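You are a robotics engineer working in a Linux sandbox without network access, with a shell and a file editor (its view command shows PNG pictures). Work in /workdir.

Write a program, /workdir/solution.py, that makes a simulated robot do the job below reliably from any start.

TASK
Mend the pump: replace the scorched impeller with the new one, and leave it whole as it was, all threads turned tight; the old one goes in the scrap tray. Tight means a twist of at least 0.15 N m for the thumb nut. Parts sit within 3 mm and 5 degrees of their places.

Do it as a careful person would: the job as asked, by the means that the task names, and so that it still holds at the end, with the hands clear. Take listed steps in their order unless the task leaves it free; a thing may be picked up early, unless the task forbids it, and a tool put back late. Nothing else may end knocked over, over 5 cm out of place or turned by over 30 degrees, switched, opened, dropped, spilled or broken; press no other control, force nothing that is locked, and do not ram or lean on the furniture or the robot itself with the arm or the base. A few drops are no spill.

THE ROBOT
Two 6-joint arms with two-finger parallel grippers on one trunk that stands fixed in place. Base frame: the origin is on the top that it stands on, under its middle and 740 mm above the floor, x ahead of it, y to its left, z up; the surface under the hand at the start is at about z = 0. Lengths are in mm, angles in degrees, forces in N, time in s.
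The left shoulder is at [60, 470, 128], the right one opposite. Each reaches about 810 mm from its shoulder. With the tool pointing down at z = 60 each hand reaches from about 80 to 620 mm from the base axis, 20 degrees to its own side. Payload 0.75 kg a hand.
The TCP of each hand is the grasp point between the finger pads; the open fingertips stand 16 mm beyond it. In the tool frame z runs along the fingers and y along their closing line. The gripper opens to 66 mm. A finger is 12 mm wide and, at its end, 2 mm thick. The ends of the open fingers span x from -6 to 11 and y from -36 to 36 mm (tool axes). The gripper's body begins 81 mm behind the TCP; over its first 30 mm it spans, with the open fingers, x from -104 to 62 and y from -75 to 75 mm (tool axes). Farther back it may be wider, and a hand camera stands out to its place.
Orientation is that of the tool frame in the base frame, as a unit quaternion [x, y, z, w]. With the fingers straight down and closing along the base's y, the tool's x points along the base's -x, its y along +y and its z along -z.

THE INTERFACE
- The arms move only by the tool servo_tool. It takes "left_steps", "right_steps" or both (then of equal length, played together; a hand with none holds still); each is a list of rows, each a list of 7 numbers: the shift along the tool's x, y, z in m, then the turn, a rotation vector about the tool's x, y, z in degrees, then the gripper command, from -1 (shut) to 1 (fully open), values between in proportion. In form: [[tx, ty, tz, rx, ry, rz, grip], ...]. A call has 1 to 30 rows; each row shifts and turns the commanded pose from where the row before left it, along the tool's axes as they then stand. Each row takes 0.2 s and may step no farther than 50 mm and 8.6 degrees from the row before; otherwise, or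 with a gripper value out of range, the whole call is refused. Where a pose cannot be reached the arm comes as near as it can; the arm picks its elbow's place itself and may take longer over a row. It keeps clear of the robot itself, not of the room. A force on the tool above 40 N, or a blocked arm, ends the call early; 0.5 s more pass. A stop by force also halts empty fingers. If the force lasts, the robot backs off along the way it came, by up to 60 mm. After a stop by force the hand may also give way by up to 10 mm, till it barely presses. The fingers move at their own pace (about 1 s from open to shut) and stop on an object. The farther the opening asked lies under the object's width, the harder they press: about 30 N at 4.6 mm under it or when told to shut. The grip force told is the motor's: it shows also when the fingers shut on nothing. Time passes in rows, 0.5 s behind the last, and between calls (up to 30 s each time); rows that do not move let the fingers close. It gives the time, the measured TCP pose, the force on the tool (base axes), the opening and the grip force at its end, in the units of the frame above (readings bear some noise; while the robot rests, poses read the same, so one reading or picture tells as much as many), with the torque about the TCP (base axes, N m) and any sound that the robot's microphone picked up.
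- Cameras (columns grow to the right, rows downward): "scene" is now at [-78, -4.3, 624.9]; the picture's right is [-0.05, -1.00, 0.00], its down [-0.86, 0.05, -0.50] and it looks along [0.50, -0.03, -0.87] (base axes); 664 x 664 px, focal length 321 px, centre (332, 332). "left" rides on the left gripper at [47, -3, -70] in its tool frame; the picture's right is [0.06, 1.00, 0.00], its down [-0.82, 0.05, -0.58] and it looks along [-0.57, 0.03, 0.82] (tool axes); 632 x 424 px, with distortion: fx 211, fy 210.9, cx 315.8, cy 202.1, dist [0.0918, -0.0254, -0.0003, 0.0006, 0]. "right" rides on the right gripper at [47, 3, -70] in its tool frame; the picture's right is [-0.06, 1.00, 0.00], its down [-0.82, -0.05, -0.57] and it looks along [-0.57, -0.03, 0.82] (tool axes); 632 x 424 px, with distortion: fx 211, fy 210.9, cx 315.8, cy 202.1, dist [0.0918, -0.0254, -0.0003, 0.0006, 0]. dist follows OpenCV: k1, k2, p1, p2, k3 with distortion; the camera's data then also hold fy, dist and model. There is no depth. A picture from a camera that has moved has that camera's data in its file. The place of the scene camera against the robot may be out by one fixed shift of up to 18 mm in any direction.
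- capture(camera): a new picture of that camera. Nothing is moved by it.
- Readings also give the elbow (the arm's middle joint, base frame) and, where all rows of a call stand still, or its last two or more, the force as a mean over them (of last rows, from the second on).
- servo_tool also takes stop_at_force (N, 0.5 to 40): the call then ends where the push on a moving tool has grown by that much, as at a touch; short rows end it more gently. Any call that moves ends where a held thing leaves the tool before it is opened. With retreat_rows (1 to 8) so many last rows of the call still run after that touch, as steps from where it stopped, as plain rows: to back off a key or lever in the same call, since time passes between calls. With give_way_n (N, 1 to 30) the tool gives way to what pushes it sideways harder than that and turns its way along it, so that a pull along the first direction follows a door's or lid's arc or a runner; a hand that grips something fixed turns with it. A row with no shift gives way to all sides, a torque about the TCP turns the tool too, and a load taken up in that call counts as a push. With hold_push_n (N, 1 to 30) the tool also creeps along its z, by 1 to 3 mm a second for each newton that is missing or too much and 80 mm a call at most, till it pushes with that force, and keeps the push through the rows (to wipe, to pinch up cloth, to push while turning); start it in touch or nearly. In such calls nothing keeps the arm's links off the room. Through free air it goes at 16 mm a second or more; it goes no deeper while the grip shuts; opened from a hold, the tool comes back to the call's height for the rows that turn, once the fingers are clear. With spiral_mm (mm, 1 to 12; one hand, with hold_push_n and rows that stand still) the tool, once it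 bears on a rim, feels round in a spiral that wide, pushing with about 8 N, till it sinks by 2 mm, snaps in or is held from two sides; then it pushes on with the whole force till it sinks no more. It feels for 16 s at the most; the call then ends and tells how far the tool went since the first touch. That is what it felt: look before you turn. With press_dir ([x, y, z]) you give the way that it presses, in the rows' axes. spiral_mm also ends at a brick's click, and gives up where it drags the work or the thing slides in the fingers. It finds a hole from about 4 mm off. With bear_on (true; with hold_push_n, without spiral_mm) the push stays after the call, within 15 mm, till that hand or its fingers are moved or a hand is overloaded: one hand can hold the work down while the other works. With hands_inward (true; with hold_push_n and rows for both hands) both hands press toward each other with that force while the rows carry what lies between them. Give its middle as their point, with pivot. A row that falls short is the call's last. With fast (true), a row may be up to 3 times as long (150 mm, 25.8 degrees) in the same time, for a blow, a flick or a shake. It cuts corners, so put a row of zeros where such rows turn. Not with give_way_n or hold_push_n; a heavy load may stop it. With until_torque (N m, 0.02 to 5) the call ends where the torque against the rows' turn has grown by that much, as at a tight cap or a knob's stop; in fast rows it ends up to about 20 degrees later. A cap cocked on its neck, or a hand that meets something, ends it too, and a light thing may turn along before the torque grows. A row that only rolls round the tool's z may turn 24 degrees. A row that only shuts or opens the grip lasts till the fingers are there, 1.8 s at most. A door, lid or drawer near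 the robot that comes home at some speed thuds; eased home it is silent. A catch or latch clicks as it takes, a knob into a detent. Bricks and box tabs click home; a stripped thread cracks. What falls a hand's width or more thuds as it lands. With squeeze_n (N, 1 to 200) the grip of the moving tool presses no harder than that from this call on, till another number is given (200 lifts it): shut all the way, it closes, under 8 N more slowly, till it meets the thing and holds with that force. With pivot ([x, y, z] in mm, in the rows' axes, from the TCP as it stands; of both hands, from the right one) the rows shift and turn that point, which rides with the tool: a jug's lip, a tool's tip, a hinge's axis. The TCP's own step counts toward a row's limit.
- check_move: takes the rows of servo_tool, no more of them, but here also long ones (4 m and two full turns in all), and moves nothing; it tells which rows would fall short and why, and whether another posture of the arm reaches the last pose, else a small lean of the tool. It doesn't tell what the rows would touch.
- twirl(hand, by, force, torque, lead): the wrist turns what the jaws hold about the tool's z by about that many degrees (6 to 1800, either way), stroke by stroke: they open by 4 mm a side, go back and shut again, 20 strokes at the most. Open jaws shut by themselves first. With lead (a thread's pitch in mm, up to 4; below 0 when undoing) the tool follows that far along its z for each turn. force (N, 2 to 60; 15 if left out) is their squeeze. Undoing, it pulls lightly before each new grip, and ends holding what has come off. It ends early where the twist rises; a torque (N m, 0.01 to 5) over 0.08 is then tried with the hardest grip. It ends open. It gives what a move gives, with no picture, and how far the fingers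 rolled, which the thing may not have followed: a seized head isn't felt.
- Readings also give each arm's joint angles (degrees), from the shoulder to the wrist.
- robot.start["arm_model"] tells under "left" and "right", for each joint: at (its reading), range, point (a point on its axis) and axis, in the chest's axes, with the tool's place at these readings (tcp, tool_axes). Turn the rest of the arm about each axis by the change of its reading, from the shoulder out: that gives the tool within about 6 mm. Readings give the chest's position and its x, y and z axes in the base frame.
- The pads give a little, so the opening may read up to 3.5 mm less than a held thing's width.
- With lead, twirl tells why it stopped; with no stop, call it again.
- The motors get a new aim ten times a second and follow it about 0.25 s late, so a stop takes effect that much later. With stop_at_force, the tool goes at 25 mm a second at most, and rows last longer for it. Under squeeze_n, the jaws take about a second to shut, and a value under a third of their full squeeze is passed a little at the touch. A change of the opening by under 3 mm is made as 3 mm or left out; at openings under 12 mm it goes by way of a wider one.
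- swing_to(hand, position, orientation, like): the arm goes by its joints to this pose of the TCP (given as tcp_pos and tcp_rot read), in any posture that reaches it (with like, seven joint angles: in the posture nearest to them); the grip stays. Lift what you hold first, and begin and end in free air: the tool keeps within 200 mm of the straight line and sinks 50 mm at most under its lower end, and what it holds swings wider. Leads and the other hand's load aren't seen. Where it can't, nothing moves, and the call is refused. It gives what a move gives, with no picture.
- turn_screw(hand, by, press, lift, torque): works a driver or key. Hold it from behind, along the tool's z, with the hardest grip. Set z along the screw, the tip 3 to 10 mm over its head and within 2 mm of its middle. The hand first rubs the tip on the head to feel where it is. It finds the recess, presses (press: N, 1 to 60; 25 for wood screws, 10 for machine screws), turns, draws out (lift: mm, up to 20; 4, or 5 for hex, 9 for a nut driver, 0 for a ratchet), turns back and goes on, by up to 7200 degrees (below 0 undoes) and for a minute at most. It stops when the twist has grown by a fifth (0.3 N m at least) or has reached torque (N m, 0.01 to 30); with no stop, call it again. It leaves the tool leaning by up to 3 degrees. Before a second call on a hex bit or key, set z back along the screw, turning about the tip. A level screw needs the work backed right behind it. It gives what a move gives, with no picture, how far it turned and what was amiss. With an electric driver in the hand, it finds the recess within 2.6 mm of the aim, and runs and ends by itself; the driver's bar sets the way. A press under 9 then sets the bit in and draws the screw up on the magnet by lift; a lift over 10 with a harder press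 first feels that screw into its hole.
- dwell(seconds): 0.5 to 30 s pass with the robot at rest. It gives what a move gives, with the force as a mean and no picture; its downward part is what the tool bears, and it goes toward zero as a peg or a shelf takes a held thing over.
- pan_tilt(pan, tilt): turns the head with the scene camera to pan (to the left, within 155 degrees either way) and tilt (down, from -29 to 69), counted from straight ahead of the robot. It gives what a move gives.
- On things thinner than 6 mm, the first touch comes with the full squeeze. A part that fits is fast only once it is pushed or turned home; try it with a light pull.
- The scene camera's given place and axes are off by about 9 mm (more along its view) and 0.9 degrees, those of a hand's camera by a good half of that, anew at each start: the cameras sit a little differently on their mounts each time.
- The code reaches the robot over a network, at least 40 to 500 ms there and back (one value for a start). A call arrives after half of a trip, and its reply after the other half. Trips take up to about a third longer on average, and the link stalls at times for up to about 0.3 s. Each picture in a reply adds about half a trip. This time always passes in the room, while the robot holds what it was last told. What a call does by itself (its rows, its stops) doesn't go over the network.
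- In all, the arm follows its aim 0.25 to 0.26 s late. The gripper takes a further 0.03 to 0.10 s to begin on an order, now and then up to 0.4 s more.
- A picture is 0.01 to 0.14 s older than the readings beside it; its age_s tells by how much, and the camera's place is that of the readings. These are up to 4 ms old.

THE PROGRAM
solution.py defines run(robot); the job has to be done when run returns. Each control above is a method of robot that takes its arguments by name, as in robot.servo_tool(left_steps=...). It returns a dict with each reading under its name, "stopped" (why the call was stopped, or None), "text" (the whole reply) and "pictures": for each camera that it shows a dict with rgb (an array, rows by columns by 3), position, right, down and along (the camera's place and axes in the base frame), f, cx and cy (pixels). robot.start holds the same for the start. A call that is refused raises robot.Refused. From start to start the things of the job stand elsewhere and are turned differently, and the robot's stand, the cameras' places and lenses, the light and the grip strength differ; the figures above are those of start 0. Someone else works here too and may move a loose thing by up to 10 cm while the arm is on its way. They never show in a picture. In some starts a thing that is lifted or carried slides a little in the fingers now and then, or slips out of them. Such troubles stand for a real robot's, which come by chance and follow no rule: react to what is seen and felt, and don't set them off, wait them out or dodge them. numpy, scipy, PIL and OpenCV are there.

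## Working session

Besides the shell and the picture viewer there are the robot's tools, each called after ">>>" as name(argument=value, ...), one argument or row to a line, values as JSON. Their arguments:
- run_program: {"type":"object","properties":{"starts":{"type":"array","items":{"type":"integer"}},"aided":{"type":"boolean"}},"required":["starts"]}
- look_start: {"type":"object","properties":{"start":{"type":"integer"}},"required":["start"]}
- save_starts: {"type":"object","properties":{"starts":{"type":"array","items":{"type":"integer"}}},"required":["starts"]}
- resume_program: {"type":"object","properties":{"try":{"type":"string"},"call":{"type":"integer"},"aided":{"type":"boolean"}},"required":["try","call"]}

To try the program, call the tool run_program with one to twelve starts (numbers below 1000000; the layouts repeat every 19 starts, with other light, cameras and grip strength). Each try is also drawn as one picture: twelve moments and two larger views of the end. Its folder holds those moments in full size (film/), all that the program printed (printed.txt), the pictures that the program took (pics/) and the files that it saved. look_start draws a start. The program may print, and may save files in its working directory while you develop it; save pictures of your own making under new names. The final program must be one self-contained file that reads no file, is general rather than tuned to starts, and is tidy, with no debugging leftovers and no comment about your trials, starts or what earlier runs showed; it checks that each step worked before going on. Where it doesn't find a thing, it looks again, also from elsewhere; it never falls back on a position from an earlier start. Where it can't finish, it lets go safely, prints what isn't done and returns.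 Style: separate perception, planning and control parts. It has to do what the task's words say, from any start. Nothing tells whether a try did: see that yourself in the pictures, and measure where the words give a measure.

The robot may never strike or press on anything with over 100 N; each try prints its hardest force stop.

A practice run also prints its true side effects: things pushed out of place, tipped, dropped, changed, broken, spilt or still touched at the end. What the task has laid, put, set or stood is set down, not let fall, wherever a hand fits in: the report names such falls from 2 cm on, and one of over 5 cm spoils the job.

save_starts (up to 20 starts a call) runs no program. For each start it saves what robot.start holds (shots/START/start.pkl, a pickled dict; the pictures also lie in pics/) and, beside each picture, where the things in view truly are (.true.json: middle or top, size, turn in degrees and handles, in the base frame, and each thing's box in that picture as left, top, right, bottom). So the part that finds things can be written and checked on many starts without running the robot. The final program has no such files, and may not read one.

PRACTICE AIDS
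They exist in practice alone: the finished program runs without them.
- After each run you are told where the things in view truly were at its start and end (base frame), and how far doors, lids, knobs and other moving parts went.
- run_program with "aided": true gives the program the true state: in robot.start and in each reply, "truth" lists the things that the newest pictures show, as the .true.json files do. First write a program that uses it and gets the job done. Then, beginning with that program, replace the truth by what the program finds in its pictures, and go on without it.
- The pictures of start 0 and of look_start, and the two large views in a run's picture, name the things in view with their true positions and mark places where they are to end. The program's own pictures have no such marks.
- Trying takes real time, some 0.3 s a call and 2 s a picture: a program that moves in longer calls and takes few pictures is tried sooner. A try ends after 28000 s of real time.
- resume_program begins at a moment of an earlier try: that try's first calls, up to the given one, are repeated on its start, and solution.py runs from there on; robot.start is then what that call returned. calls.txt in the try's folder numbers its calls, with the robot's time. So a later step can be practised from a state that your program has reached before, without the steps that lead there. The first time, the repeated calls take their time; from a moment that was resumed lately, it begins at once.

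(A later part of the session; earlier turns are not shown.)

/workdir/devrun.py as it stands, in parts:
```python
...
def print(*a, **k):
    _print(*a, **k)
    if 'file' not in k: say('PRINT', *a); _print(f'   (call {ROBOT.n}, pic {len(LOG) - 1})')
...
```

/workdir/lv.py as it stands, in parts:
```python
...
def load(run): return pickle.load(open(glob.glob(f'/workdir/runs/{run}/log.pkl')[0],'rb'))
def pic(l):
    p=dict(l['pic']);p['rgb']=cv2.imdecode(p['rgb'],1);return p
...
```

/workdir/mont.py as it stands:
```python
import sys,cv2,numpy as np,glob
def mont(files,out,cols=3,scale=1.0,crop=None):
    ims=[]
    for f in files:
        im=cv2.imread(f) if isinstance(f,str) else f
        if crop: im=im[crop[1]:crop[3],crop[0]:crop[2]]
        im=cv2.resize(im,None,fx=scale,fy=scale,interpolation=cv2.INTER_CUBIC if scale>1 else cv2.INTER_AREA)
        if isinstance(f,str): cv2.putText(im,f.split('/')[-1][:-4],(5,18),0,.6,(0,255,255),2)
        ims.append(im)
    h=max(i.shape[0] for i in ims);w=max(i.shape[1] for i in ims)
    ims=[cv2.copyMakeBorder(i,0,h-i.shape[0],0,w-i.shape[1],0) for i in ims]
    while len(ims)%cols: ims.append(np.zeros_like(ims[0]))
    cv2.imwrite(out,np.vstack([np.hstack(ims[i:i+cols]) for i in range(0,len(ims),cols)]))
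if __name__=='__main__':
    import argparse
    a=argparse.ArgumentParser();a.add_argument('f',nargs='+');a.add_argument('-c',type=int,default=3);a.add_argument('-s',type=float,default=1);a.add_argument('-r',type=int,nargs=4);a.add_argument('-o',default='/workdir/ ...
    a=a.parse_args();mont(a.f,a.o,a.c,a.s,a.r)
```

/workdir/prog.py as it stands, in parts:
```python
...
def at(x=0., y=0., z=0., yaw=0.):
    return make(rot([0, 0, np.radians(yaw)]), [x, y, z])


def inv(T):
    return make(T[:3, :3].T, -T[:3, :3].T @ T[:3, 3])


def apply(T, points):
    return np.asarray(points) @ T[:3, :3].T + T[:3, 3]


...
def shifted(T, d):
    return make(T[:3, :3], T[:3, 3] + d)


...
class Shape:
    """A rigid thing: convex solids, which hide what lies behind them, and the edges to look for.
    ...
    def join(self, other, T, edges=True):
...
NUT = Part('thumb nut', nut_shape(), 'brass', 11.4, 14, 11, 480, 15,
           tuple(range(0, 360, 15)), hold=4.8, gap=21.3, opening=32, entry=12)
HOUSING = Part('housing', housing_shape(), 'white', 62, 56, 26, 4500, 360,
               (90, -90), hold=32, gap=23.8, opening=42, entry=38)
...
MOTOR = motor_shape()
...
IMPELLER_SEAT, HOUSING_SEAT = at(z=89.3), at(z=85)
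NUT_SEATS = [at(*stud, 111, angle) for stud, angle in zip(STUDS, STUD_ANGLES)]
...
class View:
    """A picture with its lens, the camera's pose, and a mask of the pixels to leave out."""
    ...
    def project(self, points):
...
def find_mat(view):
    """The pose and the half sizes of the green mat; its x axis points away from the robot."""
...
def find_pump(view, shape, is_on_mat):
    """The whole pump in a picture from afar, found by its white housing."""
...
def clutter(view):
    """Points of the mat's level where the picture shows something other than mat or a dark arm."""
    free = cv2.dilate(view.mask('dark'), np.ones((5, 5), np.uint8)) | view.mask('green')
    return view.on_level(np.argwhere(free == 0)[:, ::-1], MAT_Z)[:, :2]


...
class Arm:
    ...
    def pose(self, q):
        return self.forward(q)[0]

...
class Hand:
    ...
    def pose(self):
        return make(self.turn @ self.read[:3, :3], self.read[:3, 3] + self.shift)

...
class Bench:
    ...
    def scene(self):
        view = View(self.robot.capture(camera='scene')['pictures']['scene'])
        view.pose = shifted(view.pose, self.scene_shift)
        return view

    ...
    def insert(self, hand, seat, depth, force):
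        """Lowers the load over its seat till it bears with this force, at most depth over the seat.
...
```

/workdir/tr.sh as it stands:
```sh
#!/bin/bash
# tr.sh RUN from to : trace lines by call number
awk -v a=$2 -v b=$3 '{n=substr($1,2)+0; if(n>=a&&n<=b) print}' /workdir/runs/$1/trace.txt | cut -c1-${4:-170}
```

```bash
cd /workdir; ./tr.sh 021_start2 217 352 150 | head -150
```

```text
[217 t392 p61]     track thumb nut 0.97 70 [ 0.01 -0.   -0.05 -0.    0.02  0.  ]
[217 t392 p61]     find thumb nut 0.97 70 [ 387.15 -234.66   10.56    0.01    0.02   98.32]
[217 t392 p61]     colour 0.81
[217 t392 p61] ===== 4 take off the housing p housing [273.0, -130.0, 113.0] y-90.0 t0;  impeller [191.0, 83.0, 20.0] y159.0 t0; thumb nut [428.0, -10
[217 t392 p61] ENGAGE
[217 t392 p61] REST
[218 t394 p61]   roll 1 (0, 42) True twist -0.02 r tip [ 387.1  -235.14   57.15] F[ 0.8  0.6 -2.4] gap 42.1
[219 t397 p61]   follow 12 r tip [ 278.31 -131.08  169.02] F[-2.2 -3.5 -0.7] gap 42.1 err [-0.33  0.11 -3.98] j [ 57.   9.  87.   1.  85. -31.]
[220 t397 p62]     pump 40 0.81 344 [ 1.03 -0.24  0.06  0.05 -0.08  0.33]
[220 t397 p62] CLOSE_IN
[221 t399 p62]   follow 6 r tip [ 279.9  -130.78  147.08] F[0.4 1.1 1.3] gap 42.1 err [1.22 0.33 0.08] j [ 57.  10.  90.   1.  80. -32.]
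[222 t400 p62]   settle 1 [ 0.04 -0.69 -0.33 -0.38  0.15  0.06] [ 0.4 -0.4 -1.5]
[223 t400 p63]     pump 0 0.83 333 [ 0.17 -0.28  0.11  0.01 -0.05 -0.19]
[224 t403 p63]   follow 8 r tip [ 278.61 -130.53  117.36] F[0.  0.7 1.4] gap 42.1 err [-0.01  0.54  0.36] j [ 57.  11.  95.   1.  75. -32.]
[224 t403 p63]   settle 0 [-0.01  0.54  0.36  0.04 -0.03  0.05] [0.  0.7 1.4]
[225 t403 p64]     pump 0 0.88 281 [-0.27  0.47 -0.16  0.05 -0.01 -0.07]
[227 t404 p64]   roll 1 (0, 0) True twist 0.02 r tip [ 278.88 -131.    117.22] F[0.1 0.8 0.5] gap 23.9
[227 t404 p64] DRAW_OFF
[228 t406 p64]   follow 4 r tip [ 279.45 -131.34  123.7 ] F[-0.2 -0.1 -3. ] gap 23.9 err [ 0.59 -0.27 -0.52] j [ 57.  10.  93.   1.  76. -32.]
[229 t410 p64]   follow 15 r tip [ 279.39 -131.12  159.61] F[ 0.   0.1 -3. ] gap 23.9 err [ 0.51 -0.08 -0.62] j [ 57.   9.  88.   1.  83. -32.]
[230 t410 p65]     track housing 0.88 176 [ 0.27  0.03  0.09  0.03  0.01 -0.02]
[230 t410 p65] PARK
[231 t410 p66] parking [294.96  33.65  11.  ]
[232 t416 p66]   follow 15 r tip [295.07  35.2   82.22] F[2.3 4.  0.4] gap 23.9 err [0.08 1.32 7.09] j [ 65.  45.  45.   1.  89. -23.]
[233 t416 p67]     track housing 0.85 171 [ 0.01 -0.04 -0.01 -0.04 -0.08  0.04]
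[233 t416 p67] SET_DOWN
[234 t418 p67]   follow 6 r tip [297.26  32.4   53.42] F[-2.3 -5.3  5.3] gap 23.9 err [ 2.31 -1.27 -1.72] j [ 64.  46.  49.   1.  85. -23.]
[235 t419 p67]   push [ 0.   0.  -2.5] r tip [297.27  32.41  53.41] F[-0.6 -1.6  8.3] gap 23.9
[236 t420 p67]   push [ 0.   0.  -2.5] r tip [297.47  32.8   53.12] F[-0.3 -0.6  7.1] gap 23.9
[237 t421 p67]   push [ 0.   0.  -2.5] r tip [298.43  34.65  51.71] F[ 1.3  2.7 11.3] gap 24.2
[239 t422 p67]   roll 1 (0, 42) True twist -0.01 r tip [298.85  33.68  51.4 ] F[0.3 0.7 0.6] gap 42.1
[240 t425 p67]   follow 10 r tip [299.73  33.85 103.11] F[-3.4 -6.6 -1.4] gap 42.1 err [ 0.9   0.29 -4.3 ] j [ 64.  47.  38.   1.  96. -23.]
[241 t425 p68]     find housing 0.89 257 [296.51  30.15  17.86  -7.66   5.09  -0.96]
[241 t425 p68]     colour 0.87
[241 t425 p68] ===== 5 put the scorched impeller in the tray p housing [293.0, 35.0, 44.0] y-91.0 t9;  impeller [191.0, 83.0, 20.0] y159.0 t0; thumb n
[241 t425 p68] ENGAGE
[241 t425 p68] REST
[242 t429 p68]   roll 1 (0, 52) True twist -0.02 r tip [300.14  33.63 103.  ] F[1.3 2.3 2. ] gap 52.2
[243 t431 p68]   follow 10 r tip [ 277.78 -131.34  132.01] F[1.3 2.5 1.4] gap 52.2 err [-0.72 -0.12 -6.3 ] j [ 57.  10.  92.   1.  78. -31.]
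[244 t431 p69]     pump 40 0.8 288 [-0.03  0.11  0.16  0.13  0.09 -0.05]
[244 t431 p69] CLOSE_IN
[245 t434 p69]   follow 5 r tip [ 278.56 -131.83  113.84] F[0.8 0.4 1.2] gap 52.2 err [-0.04 -0.79  1.54] j [ 56.  10.  95.   1.  74. -32.]
[246 t434 p69]   settle 1 [-0.23 -0.28  0.76  0.38  0.15 -0.15] [-1.  -0.7  0.1]
[247 t434 p70]     pump 0 0.78 258 [ 0.05 -0.11  0.04 -0.1  -0.02 -0.01]
[248 t437 p70]   follow 6 r tip [ 278.59 -130.55   93.92] F[0.9 0.9 1. ] gap 52.2 err [-0.13  0.49  1.62] j [ 57.  12.  98.   1.  70. -31.]
[255 t442 p70]   settle 7 [ 0.46  0.18  0.2   0.   -0.38 -0.05] [ 0.8  0.6 -0.7]
[256 t442 p71]     pump 0 0.76 229 [ 0.11  0.07 -0.1  -0.02 -0.04 -0.04]
[258 t445 p71]   roll 1 (0, 0) True twist 0.03 r tip [ 278.53 -131.4    92.8 ] F[ 1.1 -0.1 -0.2] gap 41.9
[258 t445 p71] DRAW_OFF
[259 t446 p71] REPLY None ['heard: pop']
[259 t446 p71]   follow 4 r tip [ 277.77 -132.51   97.7 ] F[ 1.3 -0.6 -1.8] gap 41.9 err [-0.7  -1.   -2.09] j [ 57.  12.  97.   1.  72. -31.]
[260 t450 p71]   follow 14 r tip [ 277.44 -132.21  128.51] F[-0.2 -0.8 -2.9] gap 41.9 err [-1.03 -0.7  -2.99] j [ 57.  10.  93.   1.  77. -31.]
[261 t450 p72]     track scorched impeller 0.71 71 [-0.24 -1.13  1.65 -1.02  0.01  0.11]
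[262 t454 p72]   follow 14 r tip [ 285.14 -344.22   65.51] F[ 2.7  0.9 -1.1] gap 41.9 err [0.53 1.97 3.64] j [ 28. -12. 132.   2.  59. -61.]
[263 t454 p73]     track scorched impeller 0.77 77 [ 0.23  0.23 -0.32  0.23 -0.68 -0.19]
[263 t454 p73]     track scrap tray 0.95 37 [-3.67  2.08 -1.84  0.16 -0.11  0.05]
[263 t454 p73]     colour 0.8
[263 t454 p73] SET_DOWN
[264 t456 p73]   follow 8 r tip [ 279.04 -343.79   27.54] F[ 0.6 -0.4  0.5] gap 41.9 err [-1.58  0.55  0.19] j [ 28.  -7. 137.   3.  51. -62.]
[265 t457 p73]   push [ 0.   0.  -2.5] r tip [ 279.17 -343.47   25.22] F[1.1 1.4 1.3] gap 41.9
[266 t458 p73]   push [ 0.   0.  -2.5] r tip [ 279.38 -343.64   22.85] F[ 1.1 -0.4  1.3] gap 41.9
[267 t458 p73]   push [ 0.   0.  -2.5] r tip [ 279.53 -342.99   20.42] F[ 0.3 -0.1  1.1] gap 41.9
[268 t459 p73]   push [ 0.   0.  -2.5] r tip [ 279.87 -342.86   17.95] F[-0.7 -0.2  6.4] gap 41.9
[269 t460 p73]   push [ 0.   0.  -2.5] r tip [ 280.18 -342.84   17.23] F[-3.9 -0.2 14.7] gap 41.9
[271 t462 p73]   roll 1 (0, 52) True twist 0.01 r tip [ 280.61 -343.22   17.43] F[ 0.2 -0.5 -0.5] gap 51.8
[272 t464 p73]   follow 8 r tip [ 280.94 -344.04   64.82] F[ 0.4 -0.6 -2.9] gap 51.8 err [ 0.31 -0.88  1.39] j [ 28. -12. 133.   3.  59. -61.]
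[273 t464 p74]     track scorched impeller 0.78 87 [ 0.52 -0.5   1.98 -0.15  0.03  4.  ]
[273 t464 p74]     find scorched impeller 0.78 87 [ 280.55 -343.48   16.32   -0.05   -0.23 -179.27]
[273 t464 p74]     colour 0.49
[273 t464 p74] ===== 6 fit the new impeller p housing [293.0, 35.0, 44.0] y-91.0 t9;  impeller [191.0, 83.0, 20.0] y159.0 t0; thumb nut [428.0, -104.0
[273 t464 p74] PICK_UP
[273 t464 p74] ENGAGE
[273 t464 p74] REST
[274 t470 p74]   follow 22 r tip [191.07  76.71  50.31] F[-0.7 -7.3 -1.8] gap 51.8 err [ 1.23 -2.67 -9.69] j [ 76.  49.  44.   1.  88. -47.]
[275 t470 p75]     find new impeller 0.68 77 [190.59  81.31  22.41  13.34  -2.18  71.3 ]
[275 t470 p75]     colour 0.76
[275 t470 p75] ENGAGE
[275 t470 p75] REST
[276 t473 p75]   follow 7 r tip [196.57  70.38  60.53] F[ 1.7  5.1 -0.3] gap 51.8 err [ 1.22 -1.04 -9.64] j [ 72.  37.  64.  10.  70. -89.]
[277 t473 p76]     track new impeller 0.91 102 [-0.03 -0.   -0.04 -0.11  0.09  0.04]
[277 t473 p76]     find new impeller 0.91 102 [190.58  82.1   13.19   0.09   0.18 159.81]
[277 t473 p76]     colour 0.85
[277 t473 p76] ENGAGE
[277 t473 p76] REST
[278 t474 p76]   follow 3 r tip [190.07  82.35  58.72] F[-2.1 -7.5 -0.8] gap 51.8 err [-0.53  0.24 -3.47] j [ 76.  50.  40.   1.  90. -81.]
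[279 t474 p77]     track new impeller 0.92 103 [ 0.02 -0.01  0.05 -0.07  0.04 -0.05]
[279 t474 p77]     find new impeller 0.92 103 [190.77  82.32  12.92   0.04   0.11 160.18]
[279 t474 p77]     colour 0.73
[279 t474 p77] CLOSE_IN
[280 t477 p77]   follow 6 r tip [191.54  81.26  33.1 ] F[-0.6 -2.7  0.1] gap 51.8 err [ 0.67 -0.91 -2.82] j [ 76.  50.  45.   1.  85. -82.]
[285 t480 p77]   settle 5 [ 0.06  0.11 -0.81 -0.26 -0.01  0.05] [-0.1 -2.2 -1.5]
[286 t480 p78]     track new impeller 0.86 96 [ 0.16 -0.06  0.44 -0.19 -0.1  -0.44]
[286 t480 p78]     track new impeller 0.86 95 [-0.02 -0.   -0.06 -0.09 -0.    0.03]
[287 t482 p78]   follow 5 r tip [191.31  85.02  22.39] F[0.6 1.9 1.2] gap 51.8 err [0.35 2.58 6.09] j [ 76.  50.  46.   1.  82. -81.]
[294 t488 p78]   settle 7 [-0.04  0.13  0.71  0.09 -0.12  0.02] [-0.1  2.3 -0.1]
[295 t488 p79]     track new impeller 0.82 89 [-0.02  0.03  0.06 -0.13 -0.18  0.08]
[295 t488 p79]     track new impeller 0.83 90 [-0.01 -0.   -0.06 -0.08 -0.06 -0.02]
[297 t490 p79]   roll 1 (0, 0) True twist -0.02 r tip [190.67  81.56  17.3 ] F[-0.9 -3.4  0.9] gap 41.9
[298 t492 p79]   follow 5 r tip [190.66  80.99  43.61] F[-0.1 -0.9 -2.6] gap 41.9 err [ 0.01 -0.45 -3.7 ] j [ 76.  50.  43.   1.  87. -81.]
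[299 t492 p80]     track new impeller 0.76 77 [-0.64 -0.63 -0.35 -0.22  0.07  0.33]
[299 t492 p80] INSERT
[300 t496 p80]   follow 16 r tip [ 277.4  -131.36  134.  ] F[0.4 0.4 1.5] gap 41.9 err [-1.76 -0.51  6.33] j [  57.    9.   93.    1.   77. -121.]
[301 t496 p81]     track new impeller 0.81 82 [-0.04 -0.   -0.   -0.05  0.02  0.01]
[301 t496 p81]     pump 40 0.87 121 [-0.33 -0.37  0.23  0.16 -0.14  0.21]
[301 t496 p81]   load [ -1.07   0.53 129.4 ] tilt 0.6
[302 t499 p81]   follow 7 r tip [ 277.81 -131.06  119.29] F[0.  0.6 2.3] gap 41.9 err [-1.37 -0.16  3.62] j [  57.    9.   96.    1.   74. -121.]
[303 t499 p82]     track new impeller 0.83 84 [-0.03 -0.01  0.05 -0.06  0.09  0.02]
[303 t499 p82]     pump 0 0.9 124 [ 0.12 -0.03 -0.06  0.05 -0.05 -0.04]
[303 t499 p82]   load [ -1.35   0.2  115.03] tilt 0.5
[311 t506 p82]   settle 8 [-0.13  0.09 -0.2  -0.66 -0.07  0.01] [ 0.6  1.7 -1.5]
[312 t506 p83]     track new impeller 0.75 75 [ 1.41 -0.1   1.91  0.25 -0.86 -0.09]
[312 t506 p83]     pump 0 0.84 111 [-0.42 -0.01  0.07 -0.1   0.22 -0.17]
[312 t506 p83]   load [  1.3   -0.42 107.95] tilt 1.2
[318 t510 p83]   settle 6 [-0.3   0.08  0.33  0.21  0.13 -0.08] [ 0.4  0.5 -1. ]
[319 t510 p84]     track new impeller 0.78 78 [ 0.08  0.01  0.11  0.09 -0.09 -0.03]
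[319 t510 p84]     pump 0 0.9 119 [ 0.25 -0.13  0.01 -0.01 -0.18  0.17]
[319 t510 p84]   load [ -0.17   0.27 106.73] tilt 0.4
[320 t512 p84]   follow 3 r tip [ 278.4  -131.47  103.88] F[2.6 2.3 7.7] gap 41.9 err [ 0.61 -0.53 -0.74] j [  57.   11.   96.    1.   73. -122.]
[321 t512 p85]     track new impeller 0.78 78 [ 0.03  0.01  0.02 -0.06 -0.18 -0.  ]
[321 t512 p85]     pump 0 0.85 110 [ 0.22  0.09 -0.14  0.   -0.07 -0.03]
[321 t512 p85]   load [  0.62  -0.6  101.73] tilt 0.4
[322 t513 p85]   push [-0.31  0.3  -3.  ] r tip [ 278.71 -131.23  101.74] F[1.9 1.  2. ] gap 41.9
[323 t513 p86]     track new impeller 0.75 75 [-0.01 -0.   -0.01 -0.01  0.03 -0.01]
[323 t513 p86]     pump 0 0.85 112 [-0.37  0.04 -0.24 -0.05  0.28 -0.22]
[323 t513 p86]   load [ 0.9  -0.4  99.67] tilt 0.8
[324 t514 p86]   push [-0.45  0.2  -3.  ] r tip [ 278.41 -131.38   98.85] F[4.1 3.1 2.9] gap 41.9
[325 t514 p87]     track new impeller 0.78 78 [-0.01  0.    0.06  0.03  0.18  0.02]
[325 t514 p87]     pump 0 0.86 114 [ 0.13 -0.12 -0.02  0.03 -0.14  0.18]
[325 t514 p87]   load [ 0.83 -0.26 96.62] tilt 0.4
[326 t515 p87]   push [-0.39  0.12 -3.  ] r tip [ 278.34 -131.17   95.96] F[2.9 0.9 2.3] gap 41.9
[327 t515 p88]     track new impeller 0.8 80 [-0.13  0.01 -0.15 -0.01  0.11 -0.01]
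[327 t515 p88]     pump 0 0.88 119 [ 0.02 -0.14  0.32  0.05 -0.08  0.06]
[327 t515 p88]   load [ 0.63 -0.   93.24] tilt 0.3
[328 t516 p88]   push [-0.32 -0.   -3.  ] r tip [ 278.37 -130.55   94.05] F[ 1.5 -0.1  8.3] gap 41.9
[329 t516 p89]     track new impeller 0.81 81 [-0.06 -0.01 -0.08 -0.02 -0.04 -0.03]
[329 t516 p89]     pump 0 0.83 117 [-0.09  0.34 -0.1   0.02 -0.01 -0.02]
[329 t516 p89]   load [ 0.59  0.09 91.67] tilt 0.4
[330 t516 p89]   push [-0.3  -0.05 -3.  ] r tip [ 278.5  -130.71   93.95] F[ 2.5 -1.3 16.1] gap 41.9
[331 t516 p90]     track new impeller 0.81 81 [-0.05 -0.01 -0.08 -0.05  0.04  0.  ]
[331 t516 p90]     pump 0 0.84 120 [-0.02  0.11  0.04  0.03  0.    0.02]
[331 t516 p90]   load [ 0.59  0.17 91.35] tilt 0.2
[332 t517 p90]   push [-0.29 -0.09 -3.  ] r tip [ 278.59 -130.68   93.8 ] F[ 0.5 -2.7 19.5] gap 41.9
[333 t517 p91]     track new impeller 0.81 81 [ 0.02  0.    0.01  0.01 -0.06 -0.  ]
[333 t517 p91]     pump 0 0.81 118 [-0.05 -0.04 -0.11 -0.04  0.03  0.06]
[333 t517 p91]   load [ 0.68  0.25 91.37] tilt 0.4
[334 t518 p91]   push [-0.34 -0.13 -3.  ] r tip [ 278.72 -130.65   93.93] F[ 0.1 -4.3 23.3] gap 41.9
[335 t518 p92]     track new impeller 0.86 86 [-0.01 -0.01 -0.02  0.01  0.02  0.01]
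[335 t518 p92]     pump 0 0.81 119 [ 0.04  0.07  0.09  0.03 -0.04 -0.02]
[335 t518 p92]   load [ 0.84  0.29 91.28] tilt 0.6
[336 t520 p92] REPLY None ['heard: snap']
```

```bash
cd /workdir; python lv.py 021_start2 66 68 0 1 -c 2 -n; ./tr.sh 021_start4 243 303 150
```

```text
[243 t441 p69]     track housing 0.63 185 [-0.16  0.07  1.57 -0.3  -0.18  0.13]
[243 t441 p69]     find housing 0.63 185 [393.45 258.12  12.1   -0.34  -0.1   28.97]
[243 t441 p69]     colour 0.72
[243 t441 p69] ===== 5 put the scorched impeller in the tray p housing [385.0, 258.0, 39.0] y-62.0 t0;  impeller [165.0, 72.0, 14.0] y-68.0 t18; thumb
[243 t441 p69] ENGAGE
[243 t441 p69] REST
[244 t444 p69]   follow 10 l tip [269.18 390.99 233.49] F[ 0.7  0.3 -1.1] gap 51.9 err [-1.07  1.2   3.49] j [ 18. -25. 110.   4.  96.  17.]
[245 t446 p69]   roll 1 (0, 14) True twist -0.04 r tip [ 264.45 -392.07  233.3 ] F[-0.1 -0.5 -1. ] gap 14.0
[247 t447 p70]   roll 1 (0, 40) True twist 0.0 r tip [ 264.57 -392.28  233.41] F[ 0.2 -1.  -1.3] gap 40.2
[249 t448 p71]   roll 1 (0, 66.0) True twist -0.01 r tip [ 264.69 -392.4   233.44] F[-0.2  0.1  0. ] gap 65.9
[250 t448 p72] fingers 0.99 [ 4.95 -0.33  3.28  0.58  0.54 -0.16]
[251 t454 p72]   follow 21 r tip [275.21  21.28 167.  ] F[-2.6 -5.3 -2.2] gap 65.9 err [-0.76  0.12 -1.  ] j [ 67.  42.  33.  -1. 105.   6.]
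[252 t454 p73]     pump 70 0.69 260 [  8.92 -15.26  -0.52  -1.25  -0.65  -2.62]
[253 t455 p73]   roll 1 (0, 52) True twist 0.01 r tip [267.13  34.36 166.52] F[ 0.  -0.8  0.3] gap 51.9
[254 t457 p73]   follow 6 r tip [276.26  21.39 131.43] F[2.8 7.9 1.3] gap 51.9 err [ 0.33  0.4  -6.88] j [ 66.  40.  45.  -2.  97. -22.]
[255 t457 p74]     pump 40 0.79 275 [-0.07 -1.6  -0.31 -1.79 -0.22  0.31]
[255 t457 p74] CLOSE_IN
[256 t460 p74]   follow 5 r tip [275.9   20.66 111.12] F[-1.1 -2.5 -0.9] gap 51.9 err [ 0.04 -0.56 -1.18] j [ 66.  41.  47.  -2.  95. -22.]
[256 t460 p74]   settle 0 [ 0.04 -0.56 -1.18 -0.29 -0.05 -0.  ] [-1.1 -2.5 -0.9]
[257 t460 p75]     pump 0 0.78 256 [ 0.19  0.33  0.43  0.09 -0.05  0.05]
[258 t462 p75]   follow 5 r tip [275.61  21.27  94.67] F[1.3 4.8 0.5] gap 51.9 err [-0.28  0.    2.37] j [ 66.  41.  51.  -2.  91. -22.]
[261 t464 p75]   settle 3 [-0.08 -0.22 -0.41 -0.16 -0.21  0.08] [ 0.1 -2.1 -1.3]
[262 t464 p76]     pump 0 0.76 229 [ 0.02 -0.01 -0.16 -0.01  0.04  0.16]
[264 t467 p76]   roll 1 (0, 0) True twist 0.08 r tip [275.8   21.53  94.75] F[0.4 0.1 3.4] gap 41.7
[264 t467 p76] DRAW_OFF
[265 t469 p76] REPLY stopped in row 5 (right hand): the held thing left the tool; the commanded pose is now the measured one ['stopped in row 5 (right
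[265 t469 p76] PRINT the right arm was stopped: stopped in row 5 (right hand): the held thing left the tool; the commanded pose is now the measured on
[265 t469 p76] RECOVER
[267 t471 p76]   roll 1 (0, 23.7) True twist -0.01 r tip [275.55  22.74 103.76] F[1.2 3.7 0.6] gap 23.4
[268 t474 p76]   follow 12 r tip [275.78  22.04 153.25] F[-3.8 -6.3 -2.2] gap 23.4 err [ 0.18 -0.8   4.49] j [ 66.  42.  38.  -3. 102. -22.]
[268 t474 p76] ENGAGE
[268 t474 p76] REST
[269 t475 p76]   roll 1 (0, 52) True twist 0.0 r tip [275.93  22.71 152.85] F[ 0.6 -0.2  0.7] gap 52.6
[270 t477 p76]   follow 2 r tip [275.74  20.88 137.95] F[ 2.   2.4 -0.2] gap 52.6 err [-0.09 -0.41 -0.35] j [ 66.  41.  41.  -2. 100. -22.]
[271 t477 p77]     pump 40 0.77 287 [-0.03 -0.06 -0.29  0.01  0.07 -0.22]
[271 t477 p77] CLOSE_IN
[272 t479 p77]   follow 7 r tip [275.78  21.07 110.05] F[2.8 6.7 0.7] gap 52.6 err [-0.04 -0.14 -2.25] j [ 66.  41.  47.  -2.  94. -22.]
[274 t481 p77]   settle 2 [-0.53 -0.64  0.53 -0.28  0.08 -0.01] [ 0.2 -1.8 -1.7]
[275 t481 p78]     pump 0 0.79 260 [-0.19 -0.06  0.25  0.   -0.08  0.22]
[276 t483 p78]   follow 6 r tip [276.44  20.43  92.4 ] F[2.6 5.5 0.6] gap 52.6 err [ 0.53 -0.86  0.1 ] j [ 66.  41.  52.  -2.  90. -22.]
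[286 t492 p78]   settle 10 [ 0.03  0.55  0.2   0.26 -0.02 -0.04] [-2.1 -5.6 -1.1]
[287 t492 p79]     pump 0 0.74 222 [-0.23  0.26  0.66  0.03 -0.04  0.26]
[289 t494 p79]   roll 1 (0, 0) True twist 0.02 r tip [275.92  22.26  90.74] F[0.  1.6 1.8] gap 42.5
[289 t494 p79] DRAW_OFF
[290 t496 p79] REPLY None ['heard: pop']
[290 t496 p79]   follow 4 r tip [276.05  22.22  97.35] F[-0.9 -2.2 -2.3] gap 42.5 err [ 0.11 -0.03 -0.39] j [ 66.  41.  50.  -2.  91. -22.]
[291 t499 p79]   follow 13 r tip [276.68  23.02 129.03] F[-2.  -6.2 -1.8] gap 42.5 err [ 0.68  0.69 -0.41] j [ 66.  41.  43.  -2.  97. -22.]
[292 t499 p80]     track scorched impeller 0.68 69 [-0.03 -0.09 -0.73 -0.86  0.28 -0.15]
[293 t503 p80]   follow 14 r tip [ 283.1  -187.75   61.56] F[ 2.   1.9 -1. ] gap 42.5 err [ 0.34  1.3  -0.62] j [ 51.   7. 111.  -2.  63. -36.]
[294 t503 p81]     track scorched impeller 0.69 70 [ 0.08 -0.3   0.33 -0.07 -0.29 -0.04]
[294 t503 p81]     track scrap tray 1.0 38 [-5.84 -1.09 -4.22 -0.03  0.28  1.47]
[294 t503 p81]     colour 0.84
[294 t503 p81] SET_DOWN
[295 t506 p81]   follow 8 r tip [ 275.23 -188.99   24.45] F[-1.4 -0.4  1.8] gap 42.5 err [-1.51  0.81 -0.19] j [ 52.  10. 115.  -2.  56. -35.]
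[296 t507 p81]   push [ 0.   0.  -2.5] r tip [ 275.24 -188.69   22.33] F[-0.6  0.8  1.5] gap 42.5
[297 t508 p81]   push [ 0.   0.  -2.5] r tip [ 275.61 -188.11   20.25] F[0.3 0.4 1.2] gap 42.5
[298 t508 p81]   push [ 0.   0.  -2.5] r tip [ 275.52 -188.48   17.34] F[-0.7  0.7  1.9] gap 42.5
[299 t509 p81]   push [ 0.   0.  -2.5] r tip [ 275.5  -188.19   16.65] F[-0.2 -2.  11.6] gap 42.5
[301 t511 p81]   roll 1 (0, 52) True twist 0.02 r tip [ 275.17 -187.58   16.46] F[ 1.1  2.3 -1.2] gap 51.9
[302 t513 p81]   follow 8 r tip [ 276.15 -186.8    63.27] F[ 0.2  0.3 -1.3] gap 51.9 err [1.   0.62 0.8 ] j [ 51.   6. 112.  -1.  62. -37.]
[303 t513 p82]     track scorched impeller 0.76 87 [ 0.04  0.02  0.11 -0.05  0.1  -0.04]
[303 t513 p82]     find scorched impeller 0.76 87 [ 275.19 -189.52   13.36   -0.16   -0.07 -179.92]
[303 t513 p82]     colour 0.33
[303 t513 p82] PRINT the scorched impeller is not seen where it was put; trying again
[303 t513 p82] RECOVER
```

View /workdir/v/a.png

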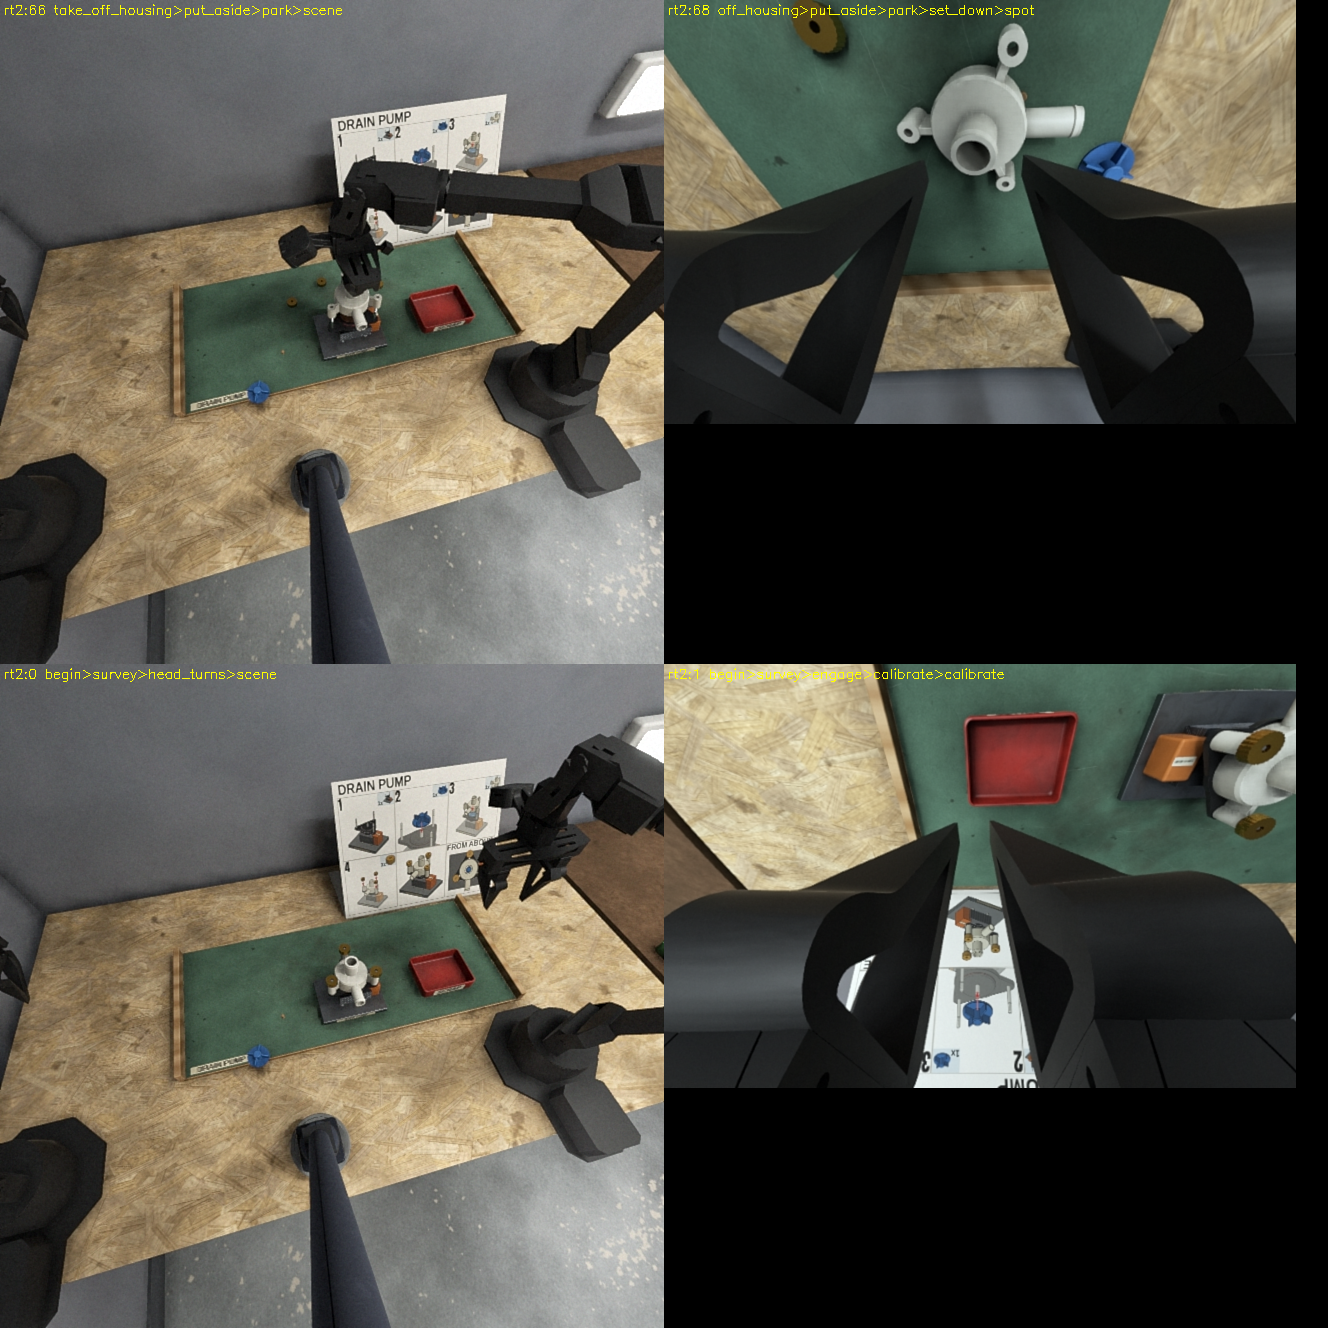

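```bash
cd /workdir; cat t3.py; ls shots | head -50; ls shots/0 shots/0/pics; cat > t4.py <<'E'
import pickle, numpy as np, cv2, json, glob
from prog import *
from mont import mont
ims=[]
for s in range(19):
    st=pickle.load(open(f'shots/{s}/start.pkl','rb'))
    v=View(st['pictures']['scene'])
    tr=json.load(open(glob.glob(f'shots/{s}/pics/*scene.true.json')[0]))
    things=tr if isinstance(tr,list) else tr.get('things',tr)
    h=[t for t in things if 'housing' in t['name']][0]
    p=np.array([280,h['centre'][1]+120,16.])
    u,w=v.project(p).astype(int)
    im=st['pictures']['scene']['rgb'][w-20:w+20,u-20:u+20,::-1]
    ims.append(cv2.resize(im,None,fx=6,fy=6,interpolation=cv2.INTER_NEAREST))
    c=clutter(v)
    print(s,(np.hypot(*(c-p[:2]).T)<25).sum(), end='; ')
mont(ims,'v/a.png',5)
E
python t4.py
```

```text
from prog import *
import pickle,json,glob,time
np.set_printoptions(precision=1,suppress=True,linewidth=170)
sh=Shape().join(MOTOR,at()).join(HOUSING.shape,HOUSING_SEAT)
for s in NUT_SEATS: sh.join(NUT.shape,s)
for s in range(19):
    t0=time.time()
    st=pickle.load(open(f'shots/{s}/start.pkl','rb'));v=View(st['pictures']['scene'])
    tr={t['name']:t for t in json.load(open(glob.glob(f'shots/{s}/pics/*scene.true.json')[0]))['things']}
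    M,half=find_mat(v)
    on=lambda p,m=0:(abs(apply(inv(M),p)[:2])<half+m).all()
    f=find_pump(v,sh,on);c=np.array([279.3,tr['pump motor']['centre'][1],0])
    e=f.pose[:3,3]-c
    v.pose=shifted(v.pose,-e);M,half=find_mat(v)
    out=[]
    for P,n in ((NEW_IMPELLER,'new impeller'),(TRAY,'scrap tray')):
        out.append([np.r_[p[:2,3]-tr[n]['centre'][:2],yaw_of(p)] for p in colour_places(v,P) if on(p[:3,3],130)])
    print(s,'pump',e,round(yaw_of(f.pose),1),round(f.share,2),'mat',M[:2,3]-[341,c[1]],round(yaw_of(M),1),half,*out,[len([p for p in colour_places(v,P) if on(p[:3,3],60)]) for P in (NUT,HOUSING,OLD_IMPELLER)],round(time.time()-t0,1))
0
1
10
11
12
13
14
15
16
17
18
2
3
4
5
6
7
8
9
shots/0:
pics
start.pkl

shots/0/pics:
000_left.json
000_left.png
000_left.true.json
000_right.json
000_right.png
000_right.true.json
000_scene.json
000_scene.png
000_scene.true.json
0 0; 1 0; 2 0; 3 0; 4 0; 5 5; 6 0; 7 53; 8 0; 9 0; 10 0; 11 0; 12 0; 13 0; 14 0; 15 6; 16 7; 17 0; 18 6; 
```

View /workdir/v/a.png

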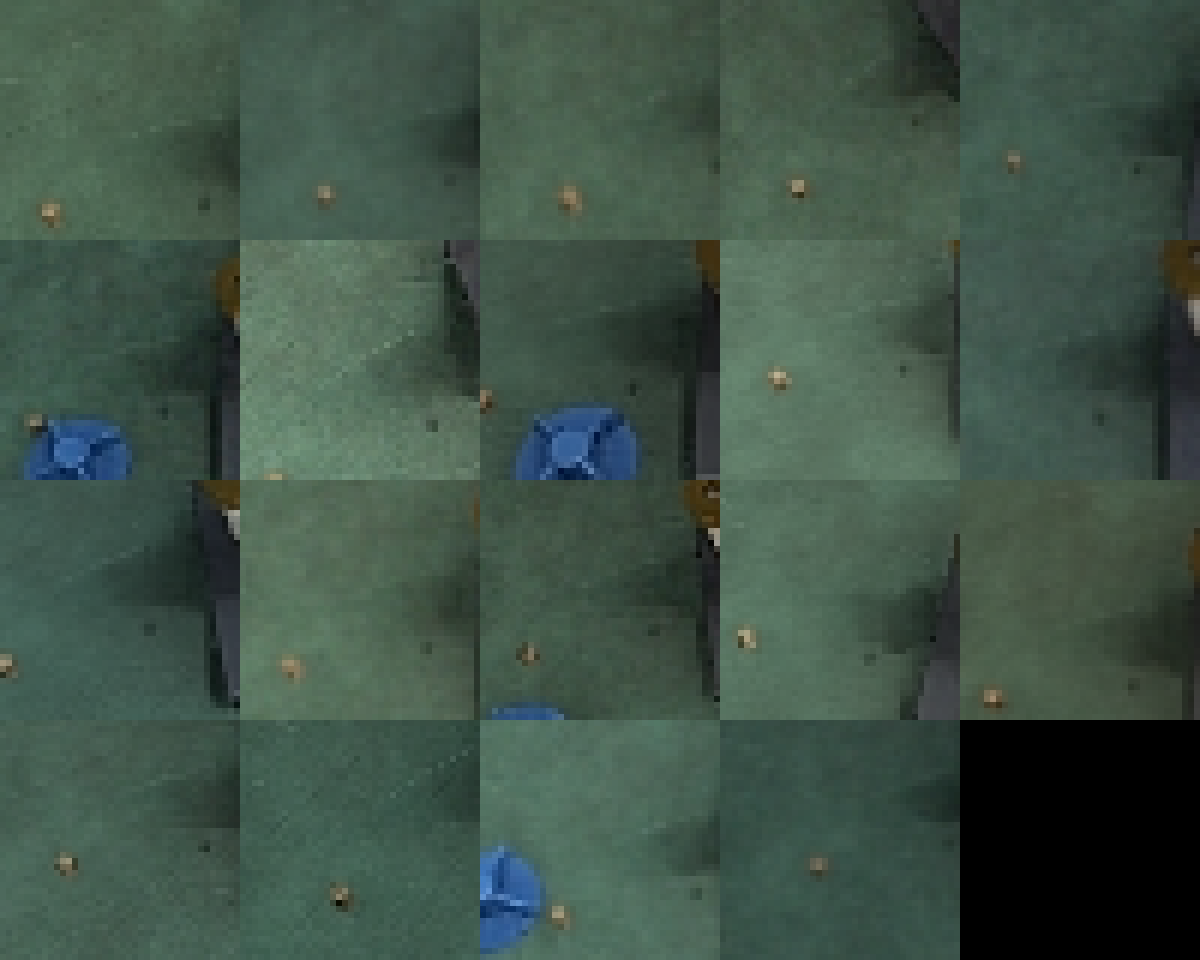

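```bash
cd /workdir; cat > t4.py <<'E'
from prog import *
import pickle,json,glob,time
np.set_printoptions(precision=0,suppress=True,linewidth=170)
sh=Shape().join(MOTOR,at()).join(HOUSING.shape,HOUSING_SEAT)
for s in NUT_SEATS: sh.join(NUT.shape,s)
for s in range(19):
    st=pickle.load(open(f'shots/{s}/start.pkl','rb'));v=View(st['pictures']['scene'])
    tr={t['name']:t for t in json.load(open(glob.glob(f'shots/{s}/pics/*scene.true.json')[0]))['things']}
    M,half=find_mat(v)
    on=lambda p,m=0:(abs(apply(inv(M),p)[:2])<half+m).all()
    f=find_pump(v,sh,on);c=np.array([279.3,tr['pump motor']['centre'][1],0])
    v.pose=shifted(v.pose,c-f.pose[:3,3])
    C=clutter(v)-c[:2]
    C=C[(abs(C[:,0])<70)&(C[:,1]>100)&(C[:,1]<220)]
    n=np.array(tr['new impeller']['centre'][:2])-c[:2]
    C=C[np.hypot(*(C-n).T)>30]
    print(s,len(C),np.median(C,0) if len(C) else '',C.std(0) if len(C) else '')
E
python t4.py; python - <<'E'
import sys; sys.path.insert(0,'/workdir')
import os; os.chdir('/workdir')
from prog import *
import lv
L=lv.load('021_start2')
for i in (0,66):
    v=View(lv.pic(L[i])); C=clutter(v)
    C=C[(abs(C[:,0]-280)<70)&(abs(C[:,1]-30)<60)]
    print(i,C.round())
E
```

```text
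0 13 [ -5. 149.] [ 6. 14.]
1 10 [-10. 148.] [16. 19.]
2 17 [-11. 150.] [3. 2.]
3 12 [ -4. 151.] [3. 2.]
4 4 [ -3. 150.] [2. 1.]
5 9 [ -4. 145.] [1. 9.]
6 17 [ -8. 151.] [3. 2.]
7 16 [ -7. 149.] [ 4. 15.]
8 10 [-10. 152.] [3. 2.]
9 18 [ -9. 152.] [3. 2.]
10 10 [ -9. 151.] [3. 2.]
11 43 [-52. 145.] [25.  9.]
12 8 [-11. 150.] [2. 2.]
13 8 [-11. 152.] [2. 2.]
14 20 [ -9. 152.] [3. 3.]
15 32 [-58. 153.] [23.  9.]
16 7 [ -5. 148.] [2. 1.]
17 19 [ 22. 158.] [16. 11.]
18 23 [-67. 115.] [28. 17.]
0 [[261.   9.]
 [260.   7.]
 [260.   5.]
 [259.   3.]
 [258.  10.]
 [258.   8.]
 [257.   6.]
 [257.   4.]
 [256.  10.]
 [255.   8.]
 [255.   6.]
 [254.   4.]
 [254.  11.]
 [253.   8.]
 [253.   6.]
 [252.   4.]
 [251.   9.]
 [250.   7.]
 [250.   5.]]
66 [[261.   9.]
 [260.   7.]
 [260.   5.]
 [259.   3.]
 [258.  10.]
 [258.   8.]
 [257.   6.]
 [257.   4.]
 [256.  10.]
 [255.   8.]
 [255.   6.]
 [254.   4.]
 [254.  11.]
 [253.   8.]
 [253.   6.]
 [252.   4.]
 [250.   7.]]
```

```bash
cd /workdir; cat > t5.py <<'E'
import pickle,glob,numpy as np,re
np.set_printoptions(precision=2,suppress=True,linewidth=170)
for run in sorted(glob.glob('runs/021_*')):
    C={c[0]:c for c in pickle.load(open(run+'/calls.pkl','rb'))}
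    T=open(run+'/trace.txt').read().split('\n')
    logged={int(l[1:].split()[0]) for l in T if l.startswith('[') and ('settle' in l or 'follow' in l or 'push' in l or ' roll' in l)}
    # relax = a servo call that is directly followed by a roll, and is not logged itself
    rolls={int(l[1:].split()[0]):l for l in T if ' roll ' in l and l.startswith('[')}
    D=[]
    for n in rolls:
        if n-1 in C and n-2 in C and C[n-1][1]=='servo_tool' and n-1 not in logged and C[n-2][1]=='capture' and 'roll 1 (0, 0)' in rolls[n]:
            side='left' if 'left_steps' in C[n-1][2] else 'right'
            p=[np.array(C[k][3][side+'_tcp_pos']) for k in (n-2,n-1,n)]
            D.append(np.r_[n,p[1]-p[0],p[2]-p[1]])
    print(run);print(np.array(D))
E
python t5.py
```

```text
Traceback (most recent call last):
  File "/workdir/t5.py", line 13, in <module>
    p=[np.array(C[k][3][side+'_tcp_pos']) for k in (n-2,n-1,n)]
                ~~~~~~~^^^^^^^^^^^^^^^^^
KeyError: 'left_tcp_pos'
```

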